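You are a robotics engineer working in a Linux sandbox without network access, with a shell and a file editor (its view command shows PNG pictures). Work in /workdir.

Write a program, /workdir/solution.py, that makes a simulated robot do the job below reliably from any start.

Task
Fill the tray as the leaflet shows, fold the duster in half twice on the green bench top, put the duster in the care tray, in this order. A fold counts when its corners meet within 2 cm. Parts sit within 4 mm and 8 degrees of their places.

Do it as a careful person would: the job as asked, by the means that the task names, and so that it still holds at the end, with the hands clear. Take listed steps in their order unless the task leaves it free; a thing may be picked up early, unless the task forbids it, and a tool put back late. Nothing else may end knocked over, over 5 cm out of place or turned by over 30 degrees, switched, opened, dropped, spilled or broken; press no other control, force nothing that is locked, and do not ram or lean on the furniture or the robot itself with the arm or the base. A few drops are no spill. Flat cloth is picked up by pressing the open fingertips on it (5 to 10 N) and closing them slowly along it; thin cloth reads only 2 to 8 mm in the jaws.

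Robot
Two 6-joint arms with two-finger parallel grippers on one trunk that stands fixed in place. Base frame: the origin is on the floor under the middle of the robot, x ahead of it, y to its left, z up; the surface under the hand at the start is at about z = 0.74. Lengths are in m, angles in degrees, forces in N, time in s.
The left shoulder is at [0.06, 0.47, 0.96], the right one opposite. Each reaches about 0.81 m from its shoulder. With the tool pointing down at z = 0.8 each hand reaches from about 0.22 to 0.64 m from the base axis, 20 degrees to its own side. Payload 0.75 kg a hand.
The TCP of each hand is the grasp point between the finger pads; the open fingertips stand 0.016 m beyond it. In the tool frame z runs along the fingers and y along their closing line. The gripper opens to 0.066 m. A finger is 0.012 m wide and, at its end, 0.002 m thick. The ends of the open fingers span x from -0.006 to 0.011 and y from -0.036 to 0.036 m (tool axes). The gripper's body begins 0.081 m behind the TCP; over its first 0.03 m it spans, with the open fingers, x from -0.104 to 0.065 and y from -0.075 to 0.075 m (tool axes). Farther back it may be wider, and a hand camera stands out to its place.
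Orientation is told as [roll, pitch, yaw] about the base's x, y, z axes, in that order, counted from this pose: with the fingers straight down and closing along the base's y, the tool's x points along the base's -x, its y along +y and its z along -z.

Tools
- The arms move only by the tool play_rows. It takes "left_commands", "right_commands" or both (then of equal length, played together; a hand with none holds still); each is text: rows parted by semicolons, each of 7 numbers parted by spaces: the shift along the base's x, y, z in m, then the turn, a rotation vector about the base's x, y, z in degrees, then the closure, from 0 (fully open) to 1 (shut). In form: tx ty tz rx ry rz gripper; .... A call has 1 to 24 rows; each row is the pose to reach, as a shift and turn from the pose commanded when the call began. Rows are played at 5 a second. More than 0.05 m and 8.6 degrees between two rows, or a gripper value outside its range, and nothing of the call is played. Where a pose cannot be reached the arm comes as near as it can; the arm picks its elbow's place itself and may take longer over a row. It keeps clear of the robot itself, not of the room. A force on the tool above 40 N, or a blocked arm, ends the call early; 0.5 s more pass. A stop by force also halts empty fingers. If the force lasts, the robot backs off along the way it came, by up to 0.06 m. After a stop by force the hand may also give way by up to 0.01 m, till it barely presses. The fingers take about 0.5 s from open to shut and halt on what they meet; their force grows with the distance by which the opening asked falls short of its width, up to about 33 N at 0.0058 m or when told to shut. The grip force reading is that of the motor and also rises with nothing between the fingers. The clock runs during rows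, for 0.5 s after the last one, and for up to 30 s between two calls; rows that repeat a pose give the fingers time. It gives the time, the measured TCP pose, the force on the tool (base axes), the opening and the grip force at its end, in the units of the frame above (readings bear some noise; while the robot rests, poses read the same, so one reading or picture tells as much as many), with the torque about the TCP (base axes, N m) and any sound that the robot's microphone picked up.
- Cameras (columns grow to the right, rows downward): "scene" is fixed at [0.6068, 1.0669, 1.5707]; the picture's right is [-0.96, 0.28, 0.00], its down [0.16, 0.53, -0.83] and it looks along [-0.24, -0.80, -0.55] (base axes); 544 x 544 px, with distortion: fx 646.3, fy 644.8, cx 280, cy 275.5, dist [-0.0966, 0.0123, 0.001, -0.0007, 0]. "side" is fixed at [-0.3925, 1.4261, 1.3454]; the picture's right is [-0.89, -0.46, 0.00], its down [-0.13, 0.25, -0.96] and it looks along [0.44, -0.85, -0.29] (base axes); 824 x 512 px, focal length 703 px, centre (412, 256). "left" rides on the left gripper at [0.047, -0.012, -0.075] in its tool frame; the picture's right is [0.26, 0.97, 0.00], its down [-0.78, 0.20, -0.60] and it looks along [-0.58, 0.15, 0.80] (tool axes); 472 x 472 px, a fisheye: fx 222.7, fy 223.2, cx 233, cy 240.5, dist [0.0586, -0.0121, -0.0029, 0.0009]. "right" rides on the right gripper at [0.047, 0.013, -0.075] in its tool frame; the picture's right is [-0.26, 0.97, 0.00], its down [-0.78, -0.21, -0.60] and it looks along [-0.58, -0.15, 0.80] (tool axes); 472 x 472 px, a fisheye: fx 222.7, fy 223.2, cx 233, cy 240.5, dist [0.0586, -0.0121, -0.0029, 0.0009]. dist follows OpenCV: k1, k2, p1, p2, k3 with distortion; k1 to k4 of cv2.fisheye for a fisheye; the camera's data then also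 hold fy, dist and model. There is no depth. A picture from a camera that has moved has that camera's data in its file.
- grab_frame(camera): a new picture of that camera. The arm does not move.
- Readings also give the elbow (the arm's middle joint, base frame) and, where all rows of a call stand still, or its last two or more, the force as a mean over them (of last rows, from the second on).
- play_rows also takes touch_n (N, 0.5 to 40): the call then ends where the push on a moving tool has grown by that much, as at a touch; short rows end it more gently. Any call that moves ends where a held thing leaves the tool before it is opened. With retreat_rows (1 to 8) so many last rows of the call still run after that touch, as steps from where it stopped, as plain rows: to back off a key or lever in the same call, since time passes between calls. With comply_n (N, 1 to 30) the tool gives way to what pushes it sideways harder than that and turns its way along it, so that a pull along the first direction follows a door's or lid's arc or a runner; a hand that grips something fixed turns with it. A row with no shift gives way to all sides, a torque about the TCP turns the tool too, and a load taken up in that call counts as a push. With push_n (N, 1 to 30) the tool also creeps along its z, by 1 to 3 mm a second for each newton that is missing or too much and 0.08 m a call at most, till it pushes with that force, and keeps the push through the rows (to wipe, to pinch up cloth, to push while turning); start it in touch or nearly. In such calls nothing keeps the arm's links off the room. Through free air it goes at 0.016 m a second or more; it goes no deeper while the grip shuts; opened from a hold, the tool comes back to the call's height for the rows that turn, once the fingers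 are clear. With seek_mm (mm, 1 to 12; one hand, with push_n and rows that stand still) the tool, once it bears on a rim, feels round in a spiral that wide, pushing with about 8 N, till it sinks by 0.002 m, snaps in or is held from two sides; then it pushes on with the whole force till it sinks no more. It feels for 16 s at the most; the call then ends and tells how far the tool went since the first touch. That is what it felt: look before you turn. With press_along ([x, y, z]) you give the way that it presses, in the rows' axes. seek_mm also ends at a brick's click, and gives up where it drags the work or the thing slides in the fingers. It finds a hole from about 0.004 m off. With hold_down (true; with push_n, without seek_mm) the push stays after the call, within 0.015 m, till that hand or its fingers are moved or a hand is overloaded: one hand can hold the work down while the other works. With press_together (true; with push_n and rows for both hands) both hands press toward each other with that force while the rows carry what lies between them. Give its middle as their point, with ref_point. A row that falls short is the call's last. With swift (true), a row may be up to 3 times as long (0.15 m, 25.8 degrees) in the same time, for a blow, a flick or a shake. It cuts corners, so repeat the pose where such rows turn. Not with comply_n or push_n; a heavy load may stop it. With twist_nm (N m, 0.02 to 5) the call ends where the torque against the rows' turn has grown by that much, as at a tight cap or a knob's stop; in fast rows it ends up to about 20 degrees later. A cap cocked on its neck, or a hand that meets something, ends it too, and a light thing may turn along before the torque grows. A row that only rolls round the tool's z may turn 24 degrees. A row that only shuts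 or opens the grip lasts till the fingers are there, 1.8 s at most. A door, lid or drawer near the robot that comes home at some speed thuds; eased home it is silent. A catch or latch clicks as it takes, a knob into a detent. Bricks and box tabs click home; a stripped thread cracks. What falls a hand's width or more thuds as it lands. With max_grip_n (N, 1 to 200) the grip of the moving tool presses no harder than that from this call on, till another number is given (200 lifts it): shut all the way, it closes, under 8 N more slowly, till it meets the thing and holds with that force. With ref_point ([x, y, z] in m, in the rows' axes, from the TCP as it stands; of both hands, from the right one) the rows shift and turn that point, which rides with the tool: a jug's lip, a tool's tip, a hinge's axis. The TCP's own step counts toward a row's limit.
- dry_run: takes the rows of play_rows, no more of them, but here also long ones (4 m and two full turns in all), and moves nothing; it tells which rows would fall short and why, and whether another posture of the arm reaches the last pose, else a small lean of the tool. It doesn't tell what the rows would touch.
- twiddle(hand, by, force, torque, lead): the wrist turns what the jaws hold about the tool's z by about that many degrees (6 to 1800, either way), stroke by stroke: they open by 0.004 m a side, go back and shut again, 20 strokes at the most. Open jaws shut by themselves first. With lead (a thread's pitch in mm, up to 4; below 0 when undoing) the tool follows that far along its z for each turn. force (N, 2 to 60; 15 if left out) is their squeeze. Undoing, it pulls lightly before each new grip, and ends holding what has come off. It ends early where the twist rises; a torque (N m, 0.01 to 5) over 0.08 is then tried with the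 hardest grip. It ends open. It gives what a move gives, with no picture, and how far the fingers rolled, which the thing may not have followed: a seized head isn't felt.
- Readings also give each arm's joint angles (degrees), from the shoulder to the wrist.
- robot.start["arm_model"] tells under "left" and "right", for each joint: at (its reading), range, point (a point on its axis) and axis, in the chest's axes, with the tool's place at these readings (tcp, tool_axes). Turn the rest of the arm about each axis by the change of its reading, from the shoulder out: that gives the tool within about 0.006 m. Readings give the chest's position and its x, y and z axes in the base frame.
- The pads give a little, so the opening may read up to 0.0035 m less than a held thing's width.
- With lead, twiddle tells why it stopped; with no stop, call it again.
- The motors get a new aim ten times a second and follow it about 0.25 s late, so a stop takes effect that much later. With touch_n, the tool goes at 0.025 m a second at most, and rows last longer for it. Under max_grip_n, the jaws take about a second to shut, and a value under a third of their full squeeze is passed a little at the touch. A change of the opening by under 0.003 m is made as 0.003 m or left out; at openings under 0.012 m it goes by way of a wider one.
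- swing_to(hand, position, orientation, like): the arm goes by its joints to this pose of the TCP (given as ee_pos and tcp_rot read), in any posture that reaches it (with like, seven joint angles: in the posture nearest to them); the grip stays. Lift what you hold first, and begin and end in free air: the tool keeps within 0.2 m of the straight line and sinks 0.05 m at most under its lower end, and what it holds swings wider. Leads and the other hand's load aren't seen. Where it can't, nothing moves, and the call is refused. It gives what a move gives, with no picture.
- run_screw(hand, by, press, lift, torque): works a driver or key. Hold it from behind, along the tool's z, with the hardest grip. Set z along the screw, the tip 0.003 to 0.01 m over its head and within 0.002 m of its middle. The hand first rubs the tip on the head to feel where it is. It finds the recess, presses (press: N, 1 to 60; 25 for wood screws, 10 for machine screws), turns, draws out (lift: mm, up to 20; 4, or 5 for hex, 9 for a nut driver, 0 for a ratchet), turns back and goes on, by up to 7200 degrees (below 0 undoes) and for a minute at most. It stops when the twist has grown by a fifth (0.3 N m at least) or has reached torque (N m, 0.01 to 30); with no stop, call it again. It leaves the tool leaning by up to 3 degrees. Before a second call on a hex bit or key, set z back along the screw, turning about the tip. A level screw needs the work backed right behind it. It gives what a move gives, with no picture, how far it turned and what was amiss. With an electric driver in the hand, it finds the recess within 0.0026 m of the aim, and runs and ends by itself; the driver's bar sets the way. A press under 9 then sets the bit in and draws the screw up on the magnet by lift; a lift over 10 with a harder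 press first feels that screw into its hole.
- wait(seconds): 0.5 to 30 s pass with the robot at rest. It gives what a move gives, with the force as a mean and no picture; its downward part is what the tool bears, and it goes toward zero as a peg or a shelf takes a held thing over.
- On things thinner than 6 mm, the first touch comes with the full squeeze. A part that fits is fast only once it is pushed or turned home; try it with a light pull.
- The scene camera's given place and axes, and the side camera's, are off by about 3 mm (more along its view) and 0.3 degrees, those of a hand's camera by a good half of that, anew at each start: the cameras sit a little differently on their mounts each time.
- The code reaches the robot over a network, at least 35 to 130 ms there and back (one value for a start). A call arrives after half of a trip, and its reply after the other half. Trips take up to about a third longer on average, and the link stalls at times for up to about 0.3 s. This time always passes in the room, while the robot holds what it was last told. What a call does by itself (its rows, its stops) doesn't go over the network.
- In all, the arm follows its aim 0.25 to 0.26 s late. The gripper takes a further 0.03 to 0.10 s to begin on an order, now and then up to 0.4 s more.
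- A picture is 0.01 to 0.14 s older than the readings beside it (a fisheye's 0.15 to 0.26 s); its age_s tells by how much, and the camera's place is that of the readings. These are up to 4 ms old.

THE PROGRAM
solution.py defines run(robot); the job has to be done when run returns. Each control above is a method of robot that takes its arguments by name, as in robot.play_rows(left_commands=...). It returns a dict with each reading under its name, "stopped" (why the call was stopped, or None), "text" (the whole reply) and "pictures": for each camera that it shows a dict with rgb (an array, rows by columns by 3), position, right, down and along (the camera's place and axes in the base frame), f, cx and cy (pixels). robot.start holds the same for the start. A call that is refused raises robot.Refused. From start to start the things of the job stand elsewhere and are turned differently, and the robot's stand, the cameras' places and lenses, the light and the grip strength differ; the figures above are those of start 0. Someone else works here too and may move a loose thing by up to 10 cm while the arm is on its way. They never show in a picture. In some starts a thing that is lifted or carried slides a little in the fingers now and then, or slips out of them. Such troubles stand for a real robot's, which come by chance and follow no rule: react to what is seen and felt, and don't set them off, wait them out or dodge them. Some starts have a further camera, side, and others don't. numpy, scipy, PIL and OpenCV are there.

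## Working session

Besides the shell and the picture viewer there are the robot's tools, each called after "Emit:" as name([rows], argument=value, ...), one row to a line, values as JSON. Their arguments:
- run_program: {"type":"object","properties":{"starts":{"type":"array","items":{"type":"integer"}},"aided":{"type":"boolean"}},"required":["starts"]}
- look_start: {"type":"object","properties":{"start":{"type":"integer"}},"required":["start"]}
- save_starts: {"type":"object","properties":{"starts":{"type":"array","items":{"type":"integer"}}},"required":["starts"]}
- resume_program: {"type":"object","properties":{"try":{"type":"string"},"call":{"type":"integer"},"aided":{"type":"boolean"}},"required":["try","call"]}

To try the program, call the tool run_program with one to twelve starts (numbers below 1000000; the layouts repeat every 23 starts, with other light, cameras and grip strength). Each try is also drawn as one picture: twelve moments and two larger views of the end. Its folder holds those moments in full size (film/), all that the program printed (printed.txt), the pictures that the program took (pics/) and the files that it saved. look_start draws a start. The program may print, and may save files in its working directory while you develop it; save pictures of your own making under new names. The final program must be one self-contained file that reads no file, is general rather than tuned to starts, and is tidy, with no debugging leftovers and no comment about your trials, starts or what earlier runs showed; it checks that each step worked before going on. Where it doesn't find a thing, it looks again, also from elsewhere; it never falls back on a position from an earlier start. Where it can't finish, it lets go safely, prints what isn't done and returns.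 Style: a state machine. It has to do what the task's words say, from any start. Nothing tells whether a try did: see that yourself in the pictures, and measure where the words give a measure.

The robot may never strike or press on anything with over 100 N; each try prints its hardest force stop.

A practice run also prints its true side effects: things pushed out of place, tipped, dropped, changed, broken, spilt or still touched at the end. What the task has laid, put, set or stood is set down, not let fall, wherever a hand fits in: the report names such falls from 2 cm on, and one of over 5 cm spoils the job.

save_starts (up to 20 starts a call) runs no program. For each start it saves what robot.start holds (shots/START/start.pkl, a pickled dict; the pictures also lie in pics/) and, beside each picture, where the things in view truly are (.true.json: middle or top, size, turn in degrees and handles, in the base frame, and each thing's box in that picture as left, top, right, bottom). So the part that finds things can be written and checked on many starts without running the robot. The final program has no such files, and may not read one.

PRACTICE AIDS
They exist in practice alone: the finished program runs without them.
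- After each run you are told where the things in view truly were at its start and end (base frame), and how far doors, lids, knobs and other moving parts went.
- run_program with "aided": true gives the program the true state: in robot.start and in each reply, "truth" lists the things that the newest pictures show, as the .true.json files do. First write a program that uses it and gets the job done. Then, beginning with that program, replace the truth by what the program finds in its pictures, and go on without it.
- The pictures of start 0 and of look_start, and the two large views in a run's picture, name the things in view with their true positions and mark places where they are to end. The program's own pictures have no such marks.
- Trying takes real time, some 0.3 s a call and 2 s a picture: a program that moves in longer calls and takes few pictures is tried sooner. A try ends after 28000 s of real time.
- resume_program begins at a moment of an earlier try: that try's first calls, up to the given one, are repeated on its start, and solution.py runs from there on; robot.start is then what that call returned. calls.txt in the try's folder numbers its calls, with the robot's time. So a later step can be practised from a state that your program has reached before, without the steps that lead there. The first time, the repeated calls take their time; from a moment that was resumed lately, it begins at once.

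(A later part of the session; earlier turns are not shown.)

```bash
cd /workdir; cat src/s2_body.py
```

```text
# ---------------------------------------------------------------- pictures

def sample(image, pixels):
    if not pixels.size:
        return np.zeros(pixels.shape[:-1] + image.shape[2:], image.dtype)
    flat = np.asarray(pixels, np.float32).reshape(len(pixels), -1, 2)
    return cv2.remap(image, flat, None, cv2.INTER_LINEAR).reshape(pixels.shape[:-1] + image.shape[2:])


class Fit:
    """A thing's pose as a picture shows it. root and rest are the picture's evidence: |root @ step - rest| is least."""

    def __init__(self, shape, frame, root, rest, found, share):
        self.shape, self.frame, self.root, self.rest, self.found, self.share = shape, frame, root, rest, found, share
        self.rate = 0.0

    @property
    def pos(self):
        return self.frame[:3, 3]

    def good(self, share=0.55, found=20):
        return self.share >= share and self.found >= found


class Picture:
    """A fisheye picture of a hand camera. Its frame has x to the right, y down and z along the view."""

    def __init__(self, shot, arm):
        self.rgb = shot["rgb"].astype(np.float32)
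        self.focal = np.array([shot["f"], shot["fy"]])
        self.middle = np.array([shot["cx"], shot["cy"]])
        self.bend = np.array(shot["dist"], float)
        axes = Rotation.from_matrix(np.array([shot["right"], shot["down"], shot["along"]]).T).as_matrix()
        self.mount = shifted(inverse(arm.reading) @ pose(shot["position"], axes), arm.camera_shift)
        self.arm, self.reading, self.joints, self.width = arm, arm.reading, arm.joints, arm.width
        self.place(arm.pose)
        self.tones = self.colour_tones()
        self.maps = {}
        self.open = np.zeros(self.rgb.shape[:2], np.uint8)
        cv2.circle(self.open, tuple(self.middle.astype(int)), int(1.15 * self.focal[0]), 1, -1)
        self.open[int(0.88 * len(self.open)):] = self.open[:3] = self.open[:, :3] = self.open[:, -3:] = 0
        self.whole = self.open.copy()
        fingers = Fingers(self.width)
        for points in fingers.both(fingers.WEDGE) + fingers.both(fingers.KNUCKLE):
            self.hide(apply(self.hand, points))
        self.clear = self.open.copy()

    def colour_tones(self):
        logs = np.log(cv2.GaussianBlur(self.rgb, (0, 0), 0.8) + 8)
        tones = np.dstack([logs[..., 0] - logs[..., 1], logs[..., 2] - logs[..., 1], logs[..., 1]])
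        few = tones[::4, ::4].reshape(-1, 3)
        green = few[(few[:, 0] < -0.1) & (few[:, 1] < 0.03) & (few[:, 1] > -0.35) & (few[:, 2] > 4.2)]
        if len(green) > 1500 or (self.arm.bench_tone is None and len(green)):
            self.arm.bench_tone = np.r_[np.median(green[:, :2], axis=0), np.percentile(green[:, 2], 70)].astype(np.float32)
        doubt = np.interp(logs[..., :2].max(axis=2), np.log([252, 260]), [0.1, 0.16]).astype(np.float32)
        return np.dstack([tones if self.arm.bench_tone is None else tones - self.arm.bench_tone, doubt])

    def like(self, colour):
        if colour not in self.maps:
            self.maps[colour] = likeness(self.tones, colour)
        return self.maps[colour]

    def place(self, hand):
        """Takes the picture as made with the TCP at this pose."""
        self.hand = hand
        self.frame = hand @ self.mount
        self.pos = self.frame[:3, 3]

    def stretch(self, angle):
        return np.polyval(np.r_[self.bend[::-1], 1.0], angle * angle)

    def pixels(self, points):
        q = (np.asarray(points) - self.pos) @ self.frame[:3, :3]
        side = np.hypot(q[..., 0], q[..., 1]) + 1e-12
        angle = np.minimum(np.arctan2(side, q[..., 2]), 1.6)
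        return q[..., :2] * (angle * self.stretch(angle) / side)[..., None] * self.focal + self.middle

    def rays(self, pixels):
        m = (np.asarray(pixels, float) - self.middle) / self.focal
        angle = radius = np.linalg.norm(m, axis=-1) + 1e-12
        for _ in range(5):
            angle = radius / self.stretch(angle)
        q = np.concatenate([m * (np.sin(angle) / radius)[..., None], np.cos(angle)[..., None]], axis=-1)
        return q @ self.frame[:3, :3].T

    def ground(self, pixels, height=0.0):
        """Where these pixels' rays are so high above the bench."""
        rays = self.rays(pixels)
        return self.pos + rays * ((BENCH_Z + height - self.pos[2]) / np.minimum(rays[..., 2], -0.05))[..., None]

    def hide(self, points):
        """Leaves out of account what the convex hull of these points covers."""
        way = unit(points - self.pos)
        view = unit(way.mean(axis=0))
        side = unit(np.cross(view, self.frame[:3, 0] + [0, 0, 0.1]))
        flat = way @ np.array([side, np.cross(view, side)]).T / np.maximum(way @ view, 0.05)[:, None]
        hull = points[cv2.convexHull(flat.astype(np.float32), returnPoints=False)[:, 0]]
        outline = hull[:, None] + (np.roll(hull, -1, axis=0) - hull)[:, None] * np.linspace(0, 1, 8)[:, None]
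        outline = [self.pixels(outline.reshape(-1, 3)).round().astype(np.int32)]
        cv2.fillPoly(self.open, outline, 0)
        cv2.polylines(self.open, outline, True, 0, 5)

    def sees(self, points):
        return sample(self.open, self.pixels(np.atleast_2d(points))) > 0

    def match(self, edges, reach, mask):
        """Looks for each edge within reach (px) of where it should be: its pixel, its normal and whether it is there."""
        pixels = self.pixels(edges.points)
        tangent = unit(self.pixels(edges.points + 1e-4 * edges.tangents) - pixels)
        normal = tangent[:, ::-1] * [1, -1]
        normal *= np.sign(((self.pixels(edges.points + 1e-4 * edges.across) - pixels) * normal).sum(1))[:, None]
        steps = np.arange(-reach - 3.5, reach + 3.6, 0.5)
        line = pixels[:, None] + steps[:, None] * normal[:, None]
        profile = sum(sample(self.rgb, line + side * tangent[:, None]) for side in (-1, 0, 1)) / 3
        change = np.linalg.norm(profile[:, 7:-3] - profile[:, 3:-7], axis=2)
        tones, clear, steps = sample(self.tones, line), sample(mask, line) > 0, steps[5:-5]
        before, after = tones[:, :-10], tones[:, 10:]
        known = (edges.after != ANY)[:, None]
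        fitting = likeness(before, edges.before[:, None]) * np.where(
            known, likeness(after, edges.after[:, None]), 1 - 0.8 * likeness(after, edges.before[:, None]))
        peak = (change >= np.roll(change, 1, axis=1)) & (change >= np.roll(change, -1, axis=1))
        score = np.minimum(change, 20 + 0.2 * change) * (0.15 + fitting) * peak * clear[:, 5:-5] * np.exp(-0.5 * (steps / reach) ** 2)
        best = score[:, 2:-2].argmax(axis=1) + 2
        rows, near = np.arange(len(best))[:, None], best[:, None] + np.arange(-2, 3)
        weight = change[rows, near] - change[rows, near].min(axis=1, keepdims=True) + 1e-6
        shift = (weight * steps[near]).sum(axis=1) / weight.sum(axis=1)
        return pixels + shift[:, None] * normal, normal, score[rows[:, 0], best] > 3.5

    def fit(self, shape, guess, spread, reaches=(4, 3, 2), mask=None):
        """Lays the shape's edges on the picture's. spread: how far off the guess may be, in its own axes."""
        mask = self.open if mask is None else mask
        frame, spread = guess, np.array(spread, float)
        prior = np.kron(np.eye(2), guess[:3, :3].T) / spread[:, None]
        for reach in reaches:
            edges = shape.edges(apply(inverse(frame), self.pos))
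            edges = edges.only(sample(mask, self.pixels(apply(frame, edges.points))) > 0)
            if len(edges.points) < 10:
                break
            targets, normals, there = self.match(edges.moved(frame), reach, mask)
            if there.sum() < 8:
                break
            own, targets, normals = edges.points[there], targets[there], normals[there]
            for _ in range(3):
                points = apply(frame, own)
                moved = self.pixels(points + 1e-5 * np.vstack([np.zeros(3), np.eye(3)])[:, None])
                miss = ((targets - moved[0]) * normals).sum(axis=1)
                slope = ((moved[1:] - moved[0]) * normals).sum(axis=2).T / 1e-5
                slope = np.hstack([slope, np.radians(np.cross(points - frame[:3, 3], slope))])
                weight = 1 / np.sqrt(1 + (3 * miss / reach) ** 2) / (0.12 * np.sqrt(len(miss)))
                step = np.linalg.lstsq(np.vstack([slope * weight[:, None], prior]),
                                       np.r_[miss * weight, prior @ offset(frame, guess)], rcond=None)[0]
                frame, miss = nudged(frame, step), miss - slope @ step
        else:
            basis, root = np.linalg.qr(slope * weight[:, None])
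            found = int((np.abs(miss) < 1.0).sum())
            return Fit(shape, frame, root, basis.T @ (miss * weight), found, found / len(there))
        return Fit(shape, guess, np.zeros((6, 6)), np.zeros(6), 0, 0.0)

    def camera_shift(self):
        """How far the camera sits off its stated place, as the open fingers show it; None if they don't."""
        fit = self.fit(Fingers(self.width), self.hand, [0.003] * 3 + [0.01] * 3, (10, 6, 3, 2), self.whole)
        return self.arm.camera_shift - apply(inverse(self.hand), fit.pos) if fit.good(0.75) else None

    def rate(self, shape, frame, shifts, margin, ground="bench"):
        """How well the colours on both sides of its edges suit the shape at each of these shifts."""
        edges = shape.edges(apply(inverse(frame), self.pos)).moved(frame)
        edges = edges.only(slice(None, None, len(edges.points) // 60 + 1))
        across = unit(np.cross(edges.tangents, edges.points - self.pos))
        across *= margin * np.sign((across * edges.across).sum(axis=1))[:, None]
        first, second = (self.pixels(edges.points + side * across + shifts[:, None]) for side in (-1, 1))
        before, after = sample(self.tones, first), sample(self.tones, second)
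        beyond = np.maximum(likeness(after, COLOUR[ground]) * (shape is not BENCH), 0.5 - 0.5 * likeness(after, edges.before))
        suits = likeness(before, edges.before) * np.where(edges.after == ANY, beyond, likeness(after, edges.after))
        clear = (sample(self.open, first) > 0) & (sample(self.open, second) > 0)
        return (suits * clear).sum(axis=1) / (0.75 * clear.sum(axis=1) + 0.25 * len(across))

    def fit_part(self, part, guess, slack, ground="bench"):
        fit = self.fit(part, guess, slack)
        fit.rate = self.rate(part, fit.frame, np.zeros((1, 3)), max(0.0015, 2 * dist(fit.pos, self.pos) / self.focal[0]), ground)[0]
        return fit

    def search(self, part, stances, where, slack, ground="bench"):
        """All parts of a kind that the picture shows, best first.

        stances: the poses to try, at x = y = 0; where: tells for points on the bench whether to look there."""
        rows, columns = np.nonzero(((self.like(part.key_colour) > 0.4) & (self.open > 0))[::2, ::2])
        candidates = []
        for stance in stances:
            key = apply(stance, UP * part.key_height)
            seeds = self.ground(np.c_[columns, rows] * 2, key[2] - BENCH_Z)[:, :2] - key[:2]
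            seeds = seeds[where(seeds)]
            tiles = np.floor(seeds / 0.05)
            for tile in np.unique(tiles, axis=0):
                some = seeds[(tiles == tile).all(axis=1)]
                low, high = some.min(axis=0) - 0.008, some.max(axis=0) + 0.008
                frame = shifted(stance, np.r_[(low + high) / 2, 0])
                margin = max(0.002, 2 * dist(frame[:3, 3], self.pos) / self.focal[0])
                grid = np.stack(np.meshgrid(*(np.arange(-h, h, margin) for h in (high - low) / 2), [0.0]), axis=-1).reshape(-1, 3)
                rates = self.rate(part, frame, grid, margin, ground)
                candidates.append((rates.max(), shifted(frame, grid[rates.argmax()])))
        fits = []
        for rate, frame in sorted(candidates, key=lambda c: -c[0])[:8]:
            middle = apply(frame, UP * part.height / 2)
            if rate > 0.7 * part.least and all(dist(middle, apply(f.frame, UP * part.height / 2)) > 1.8 * part.radius for f in fits):
                fit = self.fit_part(part, frame, slack, ground)
                if fit.good(0.45) and fit.rate > part.least:
                    fits.append(fit)
        return sorted(fits, key=lambda f: -f.rate * f.share)

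    def scan(self, shape, frames, reach, step):
        """The best rated pose of a large shape, among these frames shifted by up to reach in x and y."""
        grid = np.stack(np.meshgrid(*(np.arange(-r, r + 1e-6, step) for r in reach), [0.0]), axis=-1).reshape(-1, 3)
        rates = np.array([self.rate(shape, frame, grid, step) for frame in frames])
        which, where = np.unravel_index(rates.argmax(), rates.shape)
        return shifted(frames[which], grid[where])

    def fit_tray(self, guess):
        """The tray, if it is at the guess or was only pushed a little."""
        fit = self.fit(TRAY, guess, [0.005, 0.005, 0.0015, 0.5, 0.5, 2], (8, 5, 3, 2))
        if not fit.good(0.75, 35):
            rough = self.scan(TRAY, [nudged(guess, np.r_[np.zeros(5), yaw]) for yaw in (-3, 0, 3)], (0.024, 0.024), 0.003)
            fit = self.fit(TRAY, rough, [0.005, 0.005, 0.003, 1, 1, 2], (8, 5, 3, 2))
        return fit if fit.good(0.7, 35) else None

    def find_tray(self):
        rows, columns = np.nonzero(((self.like(COLOUR["wood"]) > 0.5) & (self.open > 0))[::4, ::4])
        spots = self.ground(np.c_[columns, rows] * 4, 0.01)
        spots = spots[(spots[:, 0] > 0.25) & (spots[:, 0] < 0.62) & (np.abs(spots[:, 1] - self.pos[1]) < 0.4)]
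        if len(spots) < 60:
            return None
        frames = [pose(at(np.median(spots, axis=0)), turn(UP * yaw)) for yaw in range(-24, 25, 6)]
        rough = self.scan(TRAY, frames, (0.14, 0.14), 0.014)
        rough = self.scan(TRAY, [nudged(rough, np.r_[np.zeros(5), yaw]) for yaw in (-4, -2, 0, 2, 4)], (0.018, 0.018), 0.006)
        fit = self.fit(TRAY, rough, [0.01, 0.01, 0.01, 4, 4, 3], (10, 8, 6, 4, 3, 2))
        return fit if fit.good(0.6, 50) else None

    def find_bench_edge(self):
        """The x of the bench's front edge, abreast of the camera; None if it doesn't show."""
        frames = [pose(at((0.25, self.pos[1])), turn(UP * yaw)) for yaw in range(-12, 13, 2)]
        fit = self.fit(BENCH, self.scan(BENCH, frames, (0.12, 0), 0.005), [0.01, 1e-4, 1e-4, 0.01, 0.01, 3], (6, 4, 2))
        return fit.pos[0] if fit.good(0.6, 30) else None


# ---------------------------------------------------------------- calibration

class Mark:
    """A thing at rest on the bench."""

    def __init__(self, shape, frame):
        self.shape = shape
        self.frame = pose(at(frame[:3, 3]), turn(UP * heading(frame[:3, 0])))
        self.first = self.frame
        self.quality = 0.0

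    @property
    def pos(self):
        return self.frame[:3, 3]


class Atlas:
    """Fits the arms' models and the things' places together, so that all pictures of resting things agree."""

    JITTER = np.array([0.0007] * 3 + [0.15] * 3)     # what the arms' models leave unexplained
    GATE = 30

    def __init__(self, arms):
        self.arms = arms
        self.terms = len(Arm.SPREAD)
        self.marks, self.views = [], []
        self.doubt = np.diag(np.tile(Arm.SPREAD, 2) ** 2)

    def hand(self, view):
        correction, slope = view["arm"].correction(view["joints"])
        return correction @ view["reading"], slope

    def evidence(self, view, sightings):
        """For each sighting: its misses, and their slopes by all unknowns and by the hand's pose."""
        hand, by_terms = self.hand(view)
        camera = hand @ view["mount"]
        first = self.terms * self.arms.index(view["arm"])
        for mark, seen, root, rest in sightings:
            seen, root = camera @ seen, root @ np.kron(np.eye(2), camera[:3, :3].T)
            by_hand = -root.copy()
            by_hand[:, 3:] -= root[:, :3] @ np.radians(np.cross(np.eye(3), seen[:3, 3] - hand[:3, 3])).T
            slope = np.zeros((6, len(self.doubt)))
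            slope[:, first:first + self.terms] = by_hand @ by_terms
            place = 2 * self.terms + 3 * self.marks.index(mark)
            slope[:, place:place + 3] = root[:, [0, 1, 5]]
            yield root @ offset(seen, mark.frame) - rest, slope, by_hand * self.JITTER

    def solve(self, rounds):
        for _ in range(rounds):
            loose = [[0.1, 0.1, 0.01 if isinstance(mark.shape, Round) else 10] for mark in self.marks]
            spread = np.concatenate([Arm.SPREAD] * 2 + loose)
            state = np.concatenate([arm.errors for arm in self.arms] + [offset(m.first, m.frame)[[0, 1, 5]] for m in self.marks])
            normal, pull = np.diag(1 / spread ** 2), -state / spread ** 2
            for view in self.views:
                if view["sightings"]:
                    miss, slope, jitter = (np.concatenate(c) for c in zip(*self.evidence(view, view["sightings"])))
                    weight = np.linalg.inv(np.diag(np.repeat(view["distrust"], 6)) + jitter @ jitter.T)
                    normal, pull = normal + slope.T @ weight @ slope, pull - slope.T @ weight @ miss
                    view["last"] = miss, slope, weight
            self.doubt = np.linalg.inv(normal)
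            step = self.doubt @ pull
            for view in self.views:
                if view["sightings"]:
                    miss, slope, weight = view["last"]
                    left = (weight @ (miss + slope @ step)).reshape(-1, 6) * np.array(view["distrust"])[:, None]
                    view["distrust"] = list(1 + (left ** 2).sum(axis=1) / 6)
            for i, arm in enumerate(self.arms):
                arm.errors = arm.errors + step[i * self.terms:(i + 1) * self.terms]
            for mark, (x, y, yaw) in zip(self.marks, step[2 * self.terms:].reshape(-1, 3)):
                mark.frame = nudged(mark.frame, np.array([x, y, 0, 0, 0, yaw]))

    def surprise(self, view, sighting):
        miss, slope, jitter = next(self.evidence(view, [sighting]))
        return miss @ np.linalg.solve(np.eye(6) + jitter @ jitter.T + slope @ self.doubt @ slope.T, miss)

    def add(self, picture, fits, known):
        """Takes in a picture's fits and gives the mark of each: one of the known ones, or a new one.

        The picture and the fits are moved to where the models now put them."""
        view = dict(arm=picture.arm, joints=picture.joints, reading=picture.reading, mount=picture.mount, sightings=[], distrust=[])
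        self.views.append(view)
        to_camera, axes = inverse(picture.frame), np.kron(np.eye(2), picture.frame[:3, :3])
        marks = {}
        for batch in ([f for f in fits if f.shape is not STICK], [f for f in fits if f.shape is STICK]):
            for fit in batch:
                seen = (to_camera @ fit.frame, fit.root @ axes, fit.rest)
                rated = [(self.surprise(view, (m, *seen)), m) for m in known if m.shape is fit.shape and m not in marks.values()]
                surprise, mark = min(rated, key=lambda r: r[0], default=(np.inf, None))
                if surprise > self.GATE:
                    mark = Mark(fit.shape, self.hand(view)[0] @ picture.mount @ seen[0])
                    self.marks.append(mark)
                    self.doubt = np.pad(self.doubt, (0, 3))
                mark.quality, marks[fit] = max(mark.quality, fit.rate * fit.share), mark
                view["sightings"].append((mark, *seen))
                view["distrust"].append(1.0)
            if batch:
                self.solve(3 if len(self.views) < 12 else 1)
        picture.place(self.hand(view)[0])
        for fit in fits:
            fit.frame = picture.frame @ to_camera @ fit.frame
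        return [marks[fit] for fit in fits]


# ---------------------------------------------------------------- motion

class Body:
    """Moves both arms. All poses are true ones, as far as the arms' models know them."""

    def __init__(self, robot):
        self.robot, self.clock = robot, 0.0
        self.left, self.right = Arm("left", robot.start), Arm("right", robot.start)
        self.arms = (self.left, self.right)

    def call(self, control, **arguments):
        try:
            reply = getattr(self.robot, control)(**arguments)
        except self.robot.Refused as refusal:
            raise Setback(f"{control} was refused: {refusal}")
        if "left_ee_pos" in reply:
            self.clock = reply["clock"]
            for arm in self.arms:
                arm.read(reply)
        return reply

    def picture(self, arm):
        return Picture(self.call("grab_frame", camera=arm.side)["pictures"][arm.side], arm)

    def play(self, paths, step=0.048, swing=8.3, rest=0, **options):
        """Takes each arm through its (read pose, opening) pairs, all in step; tells why they ended early, if they did."""
        legs = {arm: [(arm.reading, arm.aim_width)] + [(arm.eased(frame), width) for frame, width in path] for arm, path in paths.items()}
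        rows = {arm: [] for arm in paths}
        for i in range(len(next(iter(paths.values())))):
            steps = {arm: offset(legs[arm][i][0], legs[arm][i + 1][0]) for arm in paths}
            count = int(max(max(dist(s[:3], 0) / step, dist(s[3:], 0) / swing) for s in steps.values())) + 1
            for arm in paths:
                (frame, width), last_width = legs[arm][i], legs[arm][i + 1][1]
                rows[arm] += [(nudged(frame, share * steps[arm]), width + share * (last_width - width)) for share in np.arange(1, count + 1) / count]
        return self.send({arm: steps + steps[-1:] * rest for arm, steps in rows.items()}, options)

    def send(self, rows, options):
        """Plays the rows in as many calls as it takes. A row that the arm just fails to reach is passed over."""
        origin = {arm: arm.reading for arm in rows}
        for first in range(0, len(next(iter(rows.values()))), 24):
            commands = {}
            for arm, steps in rows.items():
                steps = steps[first:first + 24]
                numbers = [np.r_[offset(origin[arm], frame), np.clip(1 - width / FULL_OPEN, 0, 1)] for frame, width in steps]
                commands[arm.side + "_commands"] = ";".join(" ".join(f"{x:.5f}" for x in row) for row in numbers)
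                origin[arm], arm.aim_width = steps[-1]
            reply = self.call("play_rows", **commands, **options)
            short = "; ".join(f"{key}: {why}" for key, why in reply.items() if "out of reach" in key)
            misses = np.array(re.findall(r"row (\d+):.*?short by ([\d.]+) m and ([\d.]+) degrees", short), float)
            if len(misses) and not reply["stopped"] and (misses[:, 1:] < [0.015, 2]).all():
                return self.play({arm: steps[first + int(misses[:, 0].max()):] for arm, steps in rows.items()}, **options)
            if reply["stopped"] or short:
                return reply["stopped"] or short
        return None

    def move(self, paths, step=0.04, swing=8.0, **options):
        """Takes each arm through its waypoints. A waypoint is a pose, or a pose and an opening."""
        legs = {arm: [] for arm in paths}
        for arm, waypoints in paths.items():
            joints, width = arm.joints, arm.aim_width
            for waypoint in waypoints:
                target, width = waypoint if isinstance(waypoint, tuple) else (waypoint, width)
                frame, joints = arm.as_read(target, joints)
                legs[arm].append((frame, width))
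        return self.play(legs, step, swing, **options)

    def go(self, paths, **options):
        """A move that has to come to its end."""
        stop = self.move(paths, **options)
        if stop:
            raise Setback(stop)

    def shift(self, steps, **options):
        """Plays steps as they are, counted from the present command."""
        return self.play({arm: [(nudged(arm.reading, np.r_[step, 0, 0, 0][:6]), arm.aim_width) for step in rows]
                          for arm, rows in steps.items()}, **options)

    def grip(self, widths, rest=1, **options):
        return self.play({arm: [(arm.reading, width)] * (1 + rest) for arm, width in widths.items()}, **options)

    def travel(self, arm, target, width=FULL_OPEN, level=0.145):
        """Takes an empty hand up, across and down."""
        self.go({arm: [raised(arm.pose, level), (raised(target, level), width), target]}, rest=1)

    def park(self, arm):
        """Takes a hand out of the other one's way."""
        side = np.sign(arm.shoulder[1])
        place = tool(at((0.33, 0.47 * side), 0.24))
        if dist(arm.pos, place[:3, 3]) > 0.05:
            self.travel(arm, place)

    def unwind(self, arm, width=FULL_OPEN):
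        """Lifts a hand, and brings an arm whose wrist has turned over or is at its end back into its usual posture."""
        self.move({arm: [raised(arm.pose, 0.17), (raised(arm.pose, 0.17), width)]}, step=0.025, rest=1)
        if arm.twisted or not arm.bends_to(raised(arm.pose, 0.17)):
            for _ in range(3):
                self.shift({arm: [raised(arm.pose, 0.17)[:3, 3] - arm.pos]})
            outward = arm.azimuth(arm.pos)
            spot = at(arm.shoulder + 0.4 * along(outward), 0.25)
            self.call("swing_to", hand=arm.side, position=spot.tolist(), orientation=[0, 0, outward], like=arm.posture)

    def other(self, arm):
        return self.left if arm is self.right else self.right

    def can_reach(self, arm, target):
        step = offset(arm.reading, arm.as_read(target, arm.joints)[0])
        row = " ".join(f"{x:.5f}" for x in np.r_[step, 1 - arm.aim_width / FULL_OPEN])
        return "every row is in reach" in self.call("dry_run", **{arm.side + "_commands": row})

    def come_down(self, arm, target, within=0.0008, tries=6):
        """Comes to the target from above, and again till it is hit.

        Friction leaves the same rest each time if every joint comes from the same side."""
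        out = along(arm.azimuth(arm.pos))
        aside = np.r_[0.006 * out + 0.006 * np.cross(UP, out), -2.5 * out + 3 * UP]
        for attempt in range(tries):
            miss = offset(arm.pose, target)
            if attempt and dist(miss[:2], 0) < within + 0.0001 * attempt and abs(miss[2]) < 0.0025:
                break
            miss = offset(arm.reading, arm.as_read(target, arm.joints)[0]) * (0.8 if attempt > 1 else 1)
            course = [(0.6, 0.024), (1, 0.036), (1, 0.036), (0.6, 0.03), (0.25, 0.024), (0, 0.018), (0, 0.012), (0, 0.008), (0, 0.004), (0, 0)]
            first = max(1, int(np.ceil(max(dist(miss[:3], 0) / 0.02, dist(miss[3:], 0) / 4))))
            rows = [np.r_[0, 0, rise, 0, 0, 0] + aside * share + miss for share, rise in course]
            stop = self.shift({arm: [rows[0] * (i + 1) / first for i in range(first)] + rows[1:]})
            if stop:
                raise Setback(stop)
```

```bash
cd /workdir; cat src/s3_site.py src/s3b_outline.py
```

```text
# ---------------------------------------------------------------- the bench

LYING = turn([0, 90, 0])          # lays a part on its side, with its top toward x


class Load:
    """A part in a hand: its frame is in the tool's, with y along the closing line."""

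    def __init__(self, arm, part, frame, width):
        self.arm, self.part, self.frame, self.width = arm, part, frame, width
        self.opening = min(FULL_OPEN, width + 0.026)
        self.lying = False        # whether it is held so that it cannot be stood up

    @property
    def pose(self):
        return self.arm.pose @ self.frame

    @property
    def gripped(self):
        return self.arm.width > self.part.radius

    def hand_for(self, frame):
        return frame @ inverse(self.frame)


class Site:
    """What the hand cameras have shown of the bench."""

    CELLS = np.stack(np.meshgrid(np.arange(0.2, 0.8, 0.01), np.arange(-0.8, 0.66, 0.01)), axis=-1).reshape(-1, 2)
    CLOTH_HEIGHT = 0.065

    def __init__(self, body):
        self.body, self.atlas = body, Atlas(body.arms)
        self.bare = np.zeros(len(self.CELLS), bool)
        self.yellow = np.zeros(len(self.CELLS), bool)
        self.parts = []           # the marks of the parts that are still on the bench
        self.tray = None
        self.tray_touched = False
        self.tray_seen = None     # the tray's frame in the last picture
        self.steps = list(range(len(TRAY.POCKETS)))   # the leaflet's steps that are still to do
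        self.load = None
        self.stowed = False       # whether the duster has been taken to the tray

    @property
    def wanted(self):
        """The parts that should be on the bench."""
        return [TRAY.POCKETS[step][0] for step in self.steps[bool(self.load):]]

    @property
    def filled(self):
        return [step for step in range(len(TRAY.POCKETS)) if step not in self.steps]

    def view_tray(self, x=0.0, yaw=0.0):
        """Has the right hand look down on the tray, from higher up if it is no longer where it was; gives the picture."""
        for y, height in ((0, 0.19), (0.06, 0.27), (-0.06, 0.27)):
            self.body.travel(self.body.right, self.tray.frame @ tool([x, y, height], yaw, 20))
            picture, _ = self.look(self.body.right, hunt=True)
            if self.tray_seen is not None:
                return picture
        raise Setback("the tray is not in sight")

    def look(self, arm, hunt=False):
        """Takes a picture and notes what it shows; gives it and the marks of the parts in it."""
        picture = self.body.picture(arm)
        if self.load and self.load.arm is arm:
            self.see_load(picture)
        tray = self.see_tray(picture, hunt)
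        fits = self.see_parts(picture)
        known = self.parts + ([self.tray] if self.tray and not self.tray_touched else [])
        everything = fits + ([tray] if tray else [])
        marks = dict(zip(everything, self.atlas.add(picture, everything, known)))
        self.tray_seen = tray and tray.frame
        if tray:
            self.tray, self.tray_touched = marks[tray], False
        seen = [marks[fit] for fit in fits]
        self.parts = seen + [m for m in self.parts if m not in seen and not self.is_gone(m, picture, seen)]
        self.see_ground(picture)
        return picture, seen

    def see_load(self, picture):
        load = self.load
        guess = picture.hand @ load.frame
        fit = picture.fit(load.part, guess, [0.002, 0.0005, 0.002, 0.6, 2, 0.01], (5, 3, 2))
        if not fit.good(0.7):
            slid = [nudged(guess, np.r_[-drop * UP, 0, 0, 0]) @ pose(UP * load.part.grip, turn([0, lean, 0])) @ pose(-UP * load.part.grip)
                    for drop in (0, 0.006, 0.012) for lean in (-16, -8, 0, 8, 16)]
            others = [picture.fit(load.part, frame, [0.004, 0.0005, 0.004, 0.6, 6, 0.01], (10, 7, 5, 3, 2)) for frame in slid]
            fit = max([fit] + others, key=lambda f: f.share)
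        if fit.good():
            load.frame = inverse(picture.hand) @ fit.frame
        picture.hide(apply(picture.hand @ load.frame, load.part.hull()))

    def see_tray(self, picture, hunt):
        fit = None
        if self.tray and dist(self.tray.pos[:2], picture.pos[:2]) < 0.3:
            shown = picture.open.copy()
            for step in self.filled:
                picture.hide(apply(self.tray.frame @ TRAY.seat(step), TRAY.POCKETS[step][0].hull()))
            fit = picture.fit_tray(self.tray.frame)
            picture.open = shown
        return fit or (picture.find_tray() if hunt else None)

    @staticmethod
    def in_view(picture, points):
        near = np.linalg.norm(points - picture.pos[:2], axis=1) < min(0.3, 1.5 * (picture.pos[2] - BENCH_Z))
        return near & (points[:, 0] > 0.2) & (points[:, 0] < 0.7)

    def see_parts(self, picture):
        def where(points):
            return self.in_view(picture, points) & (self.from_tray(points) > 0.005)

        wanted = self.wanted
        slack = [0.004, 0.004, 0.004, 3, 3, 0.01]
        found = [fit for part in PARTS if part in wanted for fit in picture.search(part, [pose(at((0, 0)))], where, slack)
                 if fit.good(0.65 if part is CORK else 0.6)]
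        again = [picture.fit_part(m.shape, m.frame, slack) for m in self.parts if where(m.pos[None, :2])[0]]
        found = [fit for fit in found + [f for f in again if f.good(0.65) and f.rate > 0.35] if tilt(fit.frame) < 12]
        fits = []
        for fit in sorted(found, key=lambda f: -f.rate * f.share):
            apart = all(dist(fit.pos, f.pos) > 0.8 * (fit.shape.radius + f.shape.radius) for f in fits)
            if apart and sum(f.shape is fit.shape for f in fits) < wanted.count(fit.shape):
                fits.append(fit)
        return fits

    def floor(self, points):
        """How high above the bench a thing rests at these points (x, y)."""
        x = (points - self.tray.pos[:2]) @ self.tray.frame[:2, 0]
        return np.where(self.from_tray(points) > 0, 0, np.where(x > TRAY.INSERT_FROM, TRAY.INSERT_TOP, TRAY.FLOOR))

    def find_fallen(self, picture, part, guess=None):
        """The frame of such a part that lies on its side or stands astray in the tray; None if none shows.

        Where its colours don't give it away, its edges may do so at a guessed frame."""
        fits = []
        for floor, ground in ((0, "bench"), (TRAY.FLOOR, "lit wood"), (TRAY.INSERT_TOP, "black")):
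            def where(points):
                return self.in_view(picture, points) & (self.floor(points) == floor)

            leans = (0, 18, -18) if floor and part is BOTTLE else (0,)
            lying = [pose(at((0, 0), floor + part.radius + abs(lean) / 2000), turn(UP * yaw) @ turn([0, 90 - lean, 0])) @ pose(-UP * part.height / 2)
                     for yaw in range(0, 360, 20) for lean in leans]
            slack, reverse = [0.003, 0.005, 0.005, 8, 5, 0.01], pose(2 * UP * part.key_height, turn([180, 0, 0]))
            for fit in picture.search(part.lit(), lying, where, slack, ground):
                fits += [fit, picture.fit_part(fit.shape, fit.frame @ reverse, slack, ground)]
            if floor:
                standing = [pose(at((0, 0), height)) for height in {floor, TRAY.FLOOR}]
                fits += [fit for shape in (part, part.lit()) for fit in picture.search(shape, standing, where, [0.004] * 3 + [8, 8, 0.01], ground)]
        others = [apply(self.tray.frame @ TRAY.seat(step), UP * TRAY.POCKETS[step][0].height / 2) for step in self.filled]
        others += [apply(mark.frame, UP * mark.shape.height / 2) for mark in self.parts]
        fits = [fit for fit in fits if fit.good() and fit.rate > 0.3 and all(dist(apply(fit.frame, UP * part.height / 2), other) > 0.02 for other in others)]
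        if not fits and guess is not None:
            fits = [fit for fit in [picture.fit(part.lit(), guess, [0.005] * 3 + [8, 8, 0.01], (9, 6, 4, 3, 2))] if fit.good(0.75, 30)]
        if not fits:
            return None
        frame = max(fits, key=lambda fit: fit.rate * fit.share ** 4).frame
        if tilt(frame) < 45:
            floor = self.floor(frame[None, :2, 3])[0]
            height = min(floor, min(floor, TRAY.FLOOR), key=lambda level: abs(BENCH_Z + level - frame[2, 3]))
            return pose(picture.ground(picture.pixels(apply(frame, UP * part.height / 2)), height + part.height / 2) - UP * part.height / 2)
        middle, lean = apply(frame, UP * part.height / 2), 90 - tilt(frame)
        lean *= part is BOTTLE and abs(lean) > 9 and self.floor(middle[None, :2])[0] > 0
        height = self.floor(middle[None, :2])[0] * (not lean) + part.radius + (TRAY.FLOOR + part.height / 2 * abs(np.sin(np.radians(lean)))) * bool(lean)
        middle = picture.ground(picture.pixels(middle), height)
        return pose(middle, turn(UP * heading(frame[:3, 2])) @ turn([0, 90 - lean, 0])) @ pose(-UP * part.height / 2)

    def is_gone(self, mark, picture, seen):
        if any(dist(mark.pos, m.pos) < mark.shape.radius + m.shape.radius + 0.005 for m in seen):
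            return True
        axis = apply(mark.frame, UP * np.linspace(0.2, 0.9, 4)[:, None] * mark.shape.height)
        green = sample(picture.like(COLOUR["bench"]), picture.pixels(axis)) > 0.6
        return dist(mark.pos[:2], picture.pos[:2]) < 0.2 and picture.sees(axis).all() and green.all()

    def see_ground(self, picture):
        for mark in self.parts:
            picture.hide(apply(mark.frame, mark.shape.hull()))
        points = np.c_[self.CELLS, np.full(len(self.CELLS), BENCH_Z)]
        slant = np.linalg.norm(self.CELLS - picture.pos[:2], axis=1) / (picture.pos[2] - BENCH_Z)
        shown, pixels = picture.sees(points), picture.pixels(points)
        bare, yellow = (sample(picture.like(COLOUR[name]), pixels) > 0.4 for name in ("bench", "cloth"))
        steep = shown & (slant < 0.7)
        self.bare[steep], self.yellow[steep] = bare[steep], yellow[steep]
        self.bare |= shown & bare & (slant < 1.5)
        self.yellow &= ~self.bare & (self.from_tray(self.CELLS) > 0.01)

    def from_tray(self, points):
        """How far these points (x, y) lie outside the tray."""
        if not self.tray:
            return np.ones(len(points))
        local = (points - self.tray.pos[:2]) @ self.tray.frame[:2, :2]
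        return (np.abs(local) - TRAY.HALF).max(axis=1)

    def obstacles(self, but=None, seated=False):
        """Rows of x, y, radius and height; the parts in the tray count only if asked for."""
        parts = [[*m.pos[:2], m.shape.radius, m.shape.height] for m in self.parts if m is not but]
        for part, place, _, _ in [TRAY.POCKETS[step] for step in self.filled if seated]:
            parts.append([*apply(self.tray.frame, [*place, 0])[:2], part.radius, part.height + TRAY.FLOOR])
        cloth = [[*cell, -0.01, self.CLOTH_HEIGHT] for cell in self.CELLS[self.yellow]]
        tray = [[*cell, 0.005, TRAY.HEIGHT] for cell in self.CELLS[np.abs(self.from_tray(self.CELLS) + 0.005) < 0.006]]
        return np.array(parts + cloth + tray + [[9, 9, 0, 0]])


# ---------------------------------------------------------------- the duster as it lies

SIDE = 0.288                      # the duster's side


class Tip:
    """A point of the outline that may be one of the duster's corners."""

    def __init__(self, ring, index):
        around = np.roll(ring, -index, axis=0)
        self.index, self.pos = index, at(around[0])
        self.angles = [wrap(heading(around[-n] - around[0]) - heading(around[n] - around[0]) - 180) + 180 for n in (6, 12, 25)]
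        self.inward = heading(unit(around[15] - around[0]) + unit(around[-15] - around[0]))
        self.bent = sum(from_line(side, side[0], side[-1]).max() for side in (around[3:30], around[-30:-3]))
        near, middle, _ = self.angles
        self.odds = np.exp(-(max(near - 105, 0) / 25) ** 2 - (max(middle - 97, 0) / 20) ** 2) / (1 + (self.bent / 0.012) ** 2)


class Outline:
    """The duster's outline, put together from pictures. Its ring runs anticlockwise."""

    STEP, FIRST = 0.002, np.array([0.14, -0.7])
    GRID = np.stack(np.meshgrid(np.arange(0.14, 0.82, STEP), np.arange(-0.7, 0.66, STEP), [BENCH_Z + 0.002]), axis=-1)[:, :, 0]

    def __init__(self, pictures, floor=0.0):
        sums, weights = np.zeros(self.GRID.shape), np.full(self.GRID.shape[:2], 1e-9)
        for picture in pictures:
            pixels = picture.pixels(self.GRID + UP * floor)
            weight = sample(picture.open, pixels) * (0.3 / np.linalg.norm(self.GRID - picture.pos, axis=2)) ** 6
            likes = np.dstack([picture.like(COLOUR[name]) for name in ("lit cloth" if floor else "cloth", "bench", "wood")])
            sums, weights = sums + weight[..., None] * sample(likes, pixels), weights + weight
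        cloth, bench, wood = np.moveaxis(sums, 2, 0) / weights
        votes = cloth - np.maximum(np.maximum(bench, wood), 0.25)
        self.known = weights > 0.01
        mask = np.uint8((votes > 0) & self.known)
        contours, _ = cv2.findContours(cv2.morphologyEx(mask, cv2.MORPH_CLOSE, np.ones((3, 3))), cv2.RETR_EXTERNAL, cv2.CHAIN_APPROX_NONE)
        contour = max(contours, key=cv2.contourArea, default=np.zeros((1, 1, 2), np.int32))
        self.area = cv2.contourArea(contour) * self.STEP ** 2
        self.found = self.area > 0.006
        if self.found:
            self.mask = cv2.drawContours(0 * mask, [contour], 0, 1, -1)
            self.middle = at(self.GRID[self.mask > 0].mean(axis=0))
            self.unseen = self.GRID[(cv2.dilate(self.mask, np.ones((5, 5))) > 0) & ~self.known]
            self.ring = self.trace(contour[:, 0] if cv2.contourArea(contour, True) > 0 else contour[::-1, 0], votes)
            self.corners, self.stray = self.quad()
            self.points = np.array([at(self.ring[(self.ring @ (c - self.middle)[:2]).argmax()]) for c in self.corners])
            self.sides = np.linalg.norm(self.points - np.roll(self.points, -1, axis=0), axis=1)
            self.diagonals = np.linalg.norm(self.points[:2] - self.points[2:], axis=1)

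    def trace(self, cells, votes):
        """Evenly spaced points along the line where the votes change sign."""
        votes = cv2.GaussianBlur(votes.astype(np.float32), (0, 0), 0.7)
        field, points = np.dstack([votes, *np.gradient(votes)[::-1]]), cells.astype(float)
        for _ in range(2):
            vote, slope = np.split(sample(field, points), [1], axis=1)
            points -= np.clip(vote * slope / ((slope ** 2).sum(axis=1, keepdims=True) + 0.01), -0.6, 0.6)
        points = sum(np.roll(points, n, axis=0) for n in (-1, 0, 0, 1)) / 4 * self.STEP + self.FIRST
        run = np.cumsum(np.linalg.norm(points - np.roll(points, 1, axis=0), axis=1))
        return np.stack([np.interp(np.arange(0, run[-1], self.STEP), run, c, period=run[-1]) for c in points.T], axis=1)

    def tips(self):
        ahead, behind = (np.roll(self.ring, n, axis=0) - self.ring for n in (-8, 8))
        sharp = (unit(ahead) * unit(behind)).sum(axis=1) - 2 * (ahead[:, 0] * behind[:, 1] < ahead[:, 1] * behind[:, 0])
        peak = sharp >= np.max([np.roll(sharp, n) for n in range(-10, 11)], axis=0)
        return [Tip(self.ring, i) for i in np.flatnonzero(peak & (sharp > -0.87))]

    def bow(self, one, other):
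        """How far the outline strays from a straight line between two tips."""
        ring, steps = np.roll(self.ring, -one.index, axis=0), (other.index - one.index) % len(self.ring)
        return min(from_line(part, ring[0], ring[steps]).max() for part in (ring[:steps + 1], ring[steps:]))

    def quad(self):
        """Four corners that span the outline, anticlockwise, and how far the outline strays from their sides."""
        corners = cv2.boxPoints(cv2.minAreaRect(self.ring.astype(np.float32))).astype(float)
        corners = corners[np.argsort([heading(c - self.middle[:2]) for c in corners])]
        for _ in range(3):
            away = np.array([from_line(self.ring, a, b) for a, b in zip(corners, np.roll(corners, -1, axis=0))])
            lines = []
            for i in range(4):
                own = self.ring[away.argmin(axis=0) == i]
                if len(own) < 10:
                    return np.array([at(c) for c in corners]), 1.0
                dx, dy, x, y = cv2.fitLine(own.astype(np.float32), cv2.DIST_L1, 0, 1e-4, 1e-3)[:, 0]
                lines.append(np.cross([x, y, 1], [x + dx, y + dy, 1]))
            meets = np.cross(np.roll(lines, 1, axis=0), lines)
            corners = meets[:, :2] / (meets[:, 2:] + 1e-12)
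        return np.array([at(c) for c in corners]), float(away.min(axis=0).max())

    def side(self, facing):
        """The ends of the side that faces nearest to a heading."""
        ends = zip(self.corners, np.roll(self.corners, -1, axis=0))
        return min(ends, key=lambda side: abs(wrap(heading(side[1] - side[0]) - 90 - facing)))

    def misfit(self, length, breadth):
        """How far the four sides and the diagonals are from those of a rectangle."""
        sides = np.linalg.norm(self.corners - np.roll(self.corners, 1, axis=0), axis=1)
        skew = abs(dist(*self.corners[::2]) - dist(*self.corners[1::2])) / 2
        return max(skew, min(np.abs(np.roll(sides, n) - [length, breadth] * 2).max() for n in (0, 1)))

    def notches(self):
        """The ends of the stretches where the outline falls back behind its convex hull."""
        hull = np.sort(cv2.convexHull(self.ring.astype(np.float32), returnPoints=False)[:, 0])
        parts = [np.roll(self.ring, -a, axis=0)[:(b - a) % len(self.ring) + 1] for a, b in zip(hull, np.roll(hull, -1))]
        return [(at(part[0]), at(part[-1])) for part in parts if from_line(part, part[0], part[-1]).max() > 0.0012]

    def gape(self, facing):
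        """How far apart the corners of the twice folded duster are, whose last crease faces a heading.

        A corner out of place leaves a notch beside the others, blunts their tip, or makes the stack too long or too broad."""
        start, corner = self.side(facing + 90)
        frame = pose(corner, turn(UP * heading(start - corner)))
        x, y = (local := (self.ring - frame[:2, 3]) @ frame[:2, :2]).T
        near, far = local[(x < 0.05) & (y > -0.06)], x[(x > 0.1) & (np.abs(y + 0.035) < 0.015)]
        if not len(near) or not len(far):
            return np.inf
        inner, outer = (near[(near @ along(way)[:2]).argmax()] for way in (110, 160))
        notches = [dist(a, b) + 0.007 for a, b in self.notches() if max(dist(a, corner), dist(b, corner)) < 0.045]
        return max([1.25 * dist(inner, outer), np.median(far) - outer[0] - SIDE / 2 + 0.003, -y[x < outer[0] + 0.06].min() - SIDE / 2 + 0.003] + notches)

    def measure(self, start, end):
        """A side that should run from start to end: the frame at its true middle, with x along it and y inward."""
        half, frame = dist(start, end) / 2, pose((start + end) / 2, turn(UP * heading(end - start)))
        x, y = ((self.ring - frame[:2, 3]) @ frame[:2, :2]).T
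        ends = [x[(np.abs(x - sign * half) < 0.022) & (np.abs(y - 0.027) < 0.015)] for sign in (-1, 1)]
        flanks = [y[(np.abs(x - place) < 0.018) & (np.abs(y) < 0.022)] for place in (0.028 - half, 0, half - 0.028)]
        if min(map(len, ends + flanks)) < 8:
            return None
        first, middle, last = map(np.median, flanks)
        return frame @ pose([sum(map(np.median, ends)) / 2, middle, 0], turn(UP * heading([2 * half - 0.056, last - first])))
```

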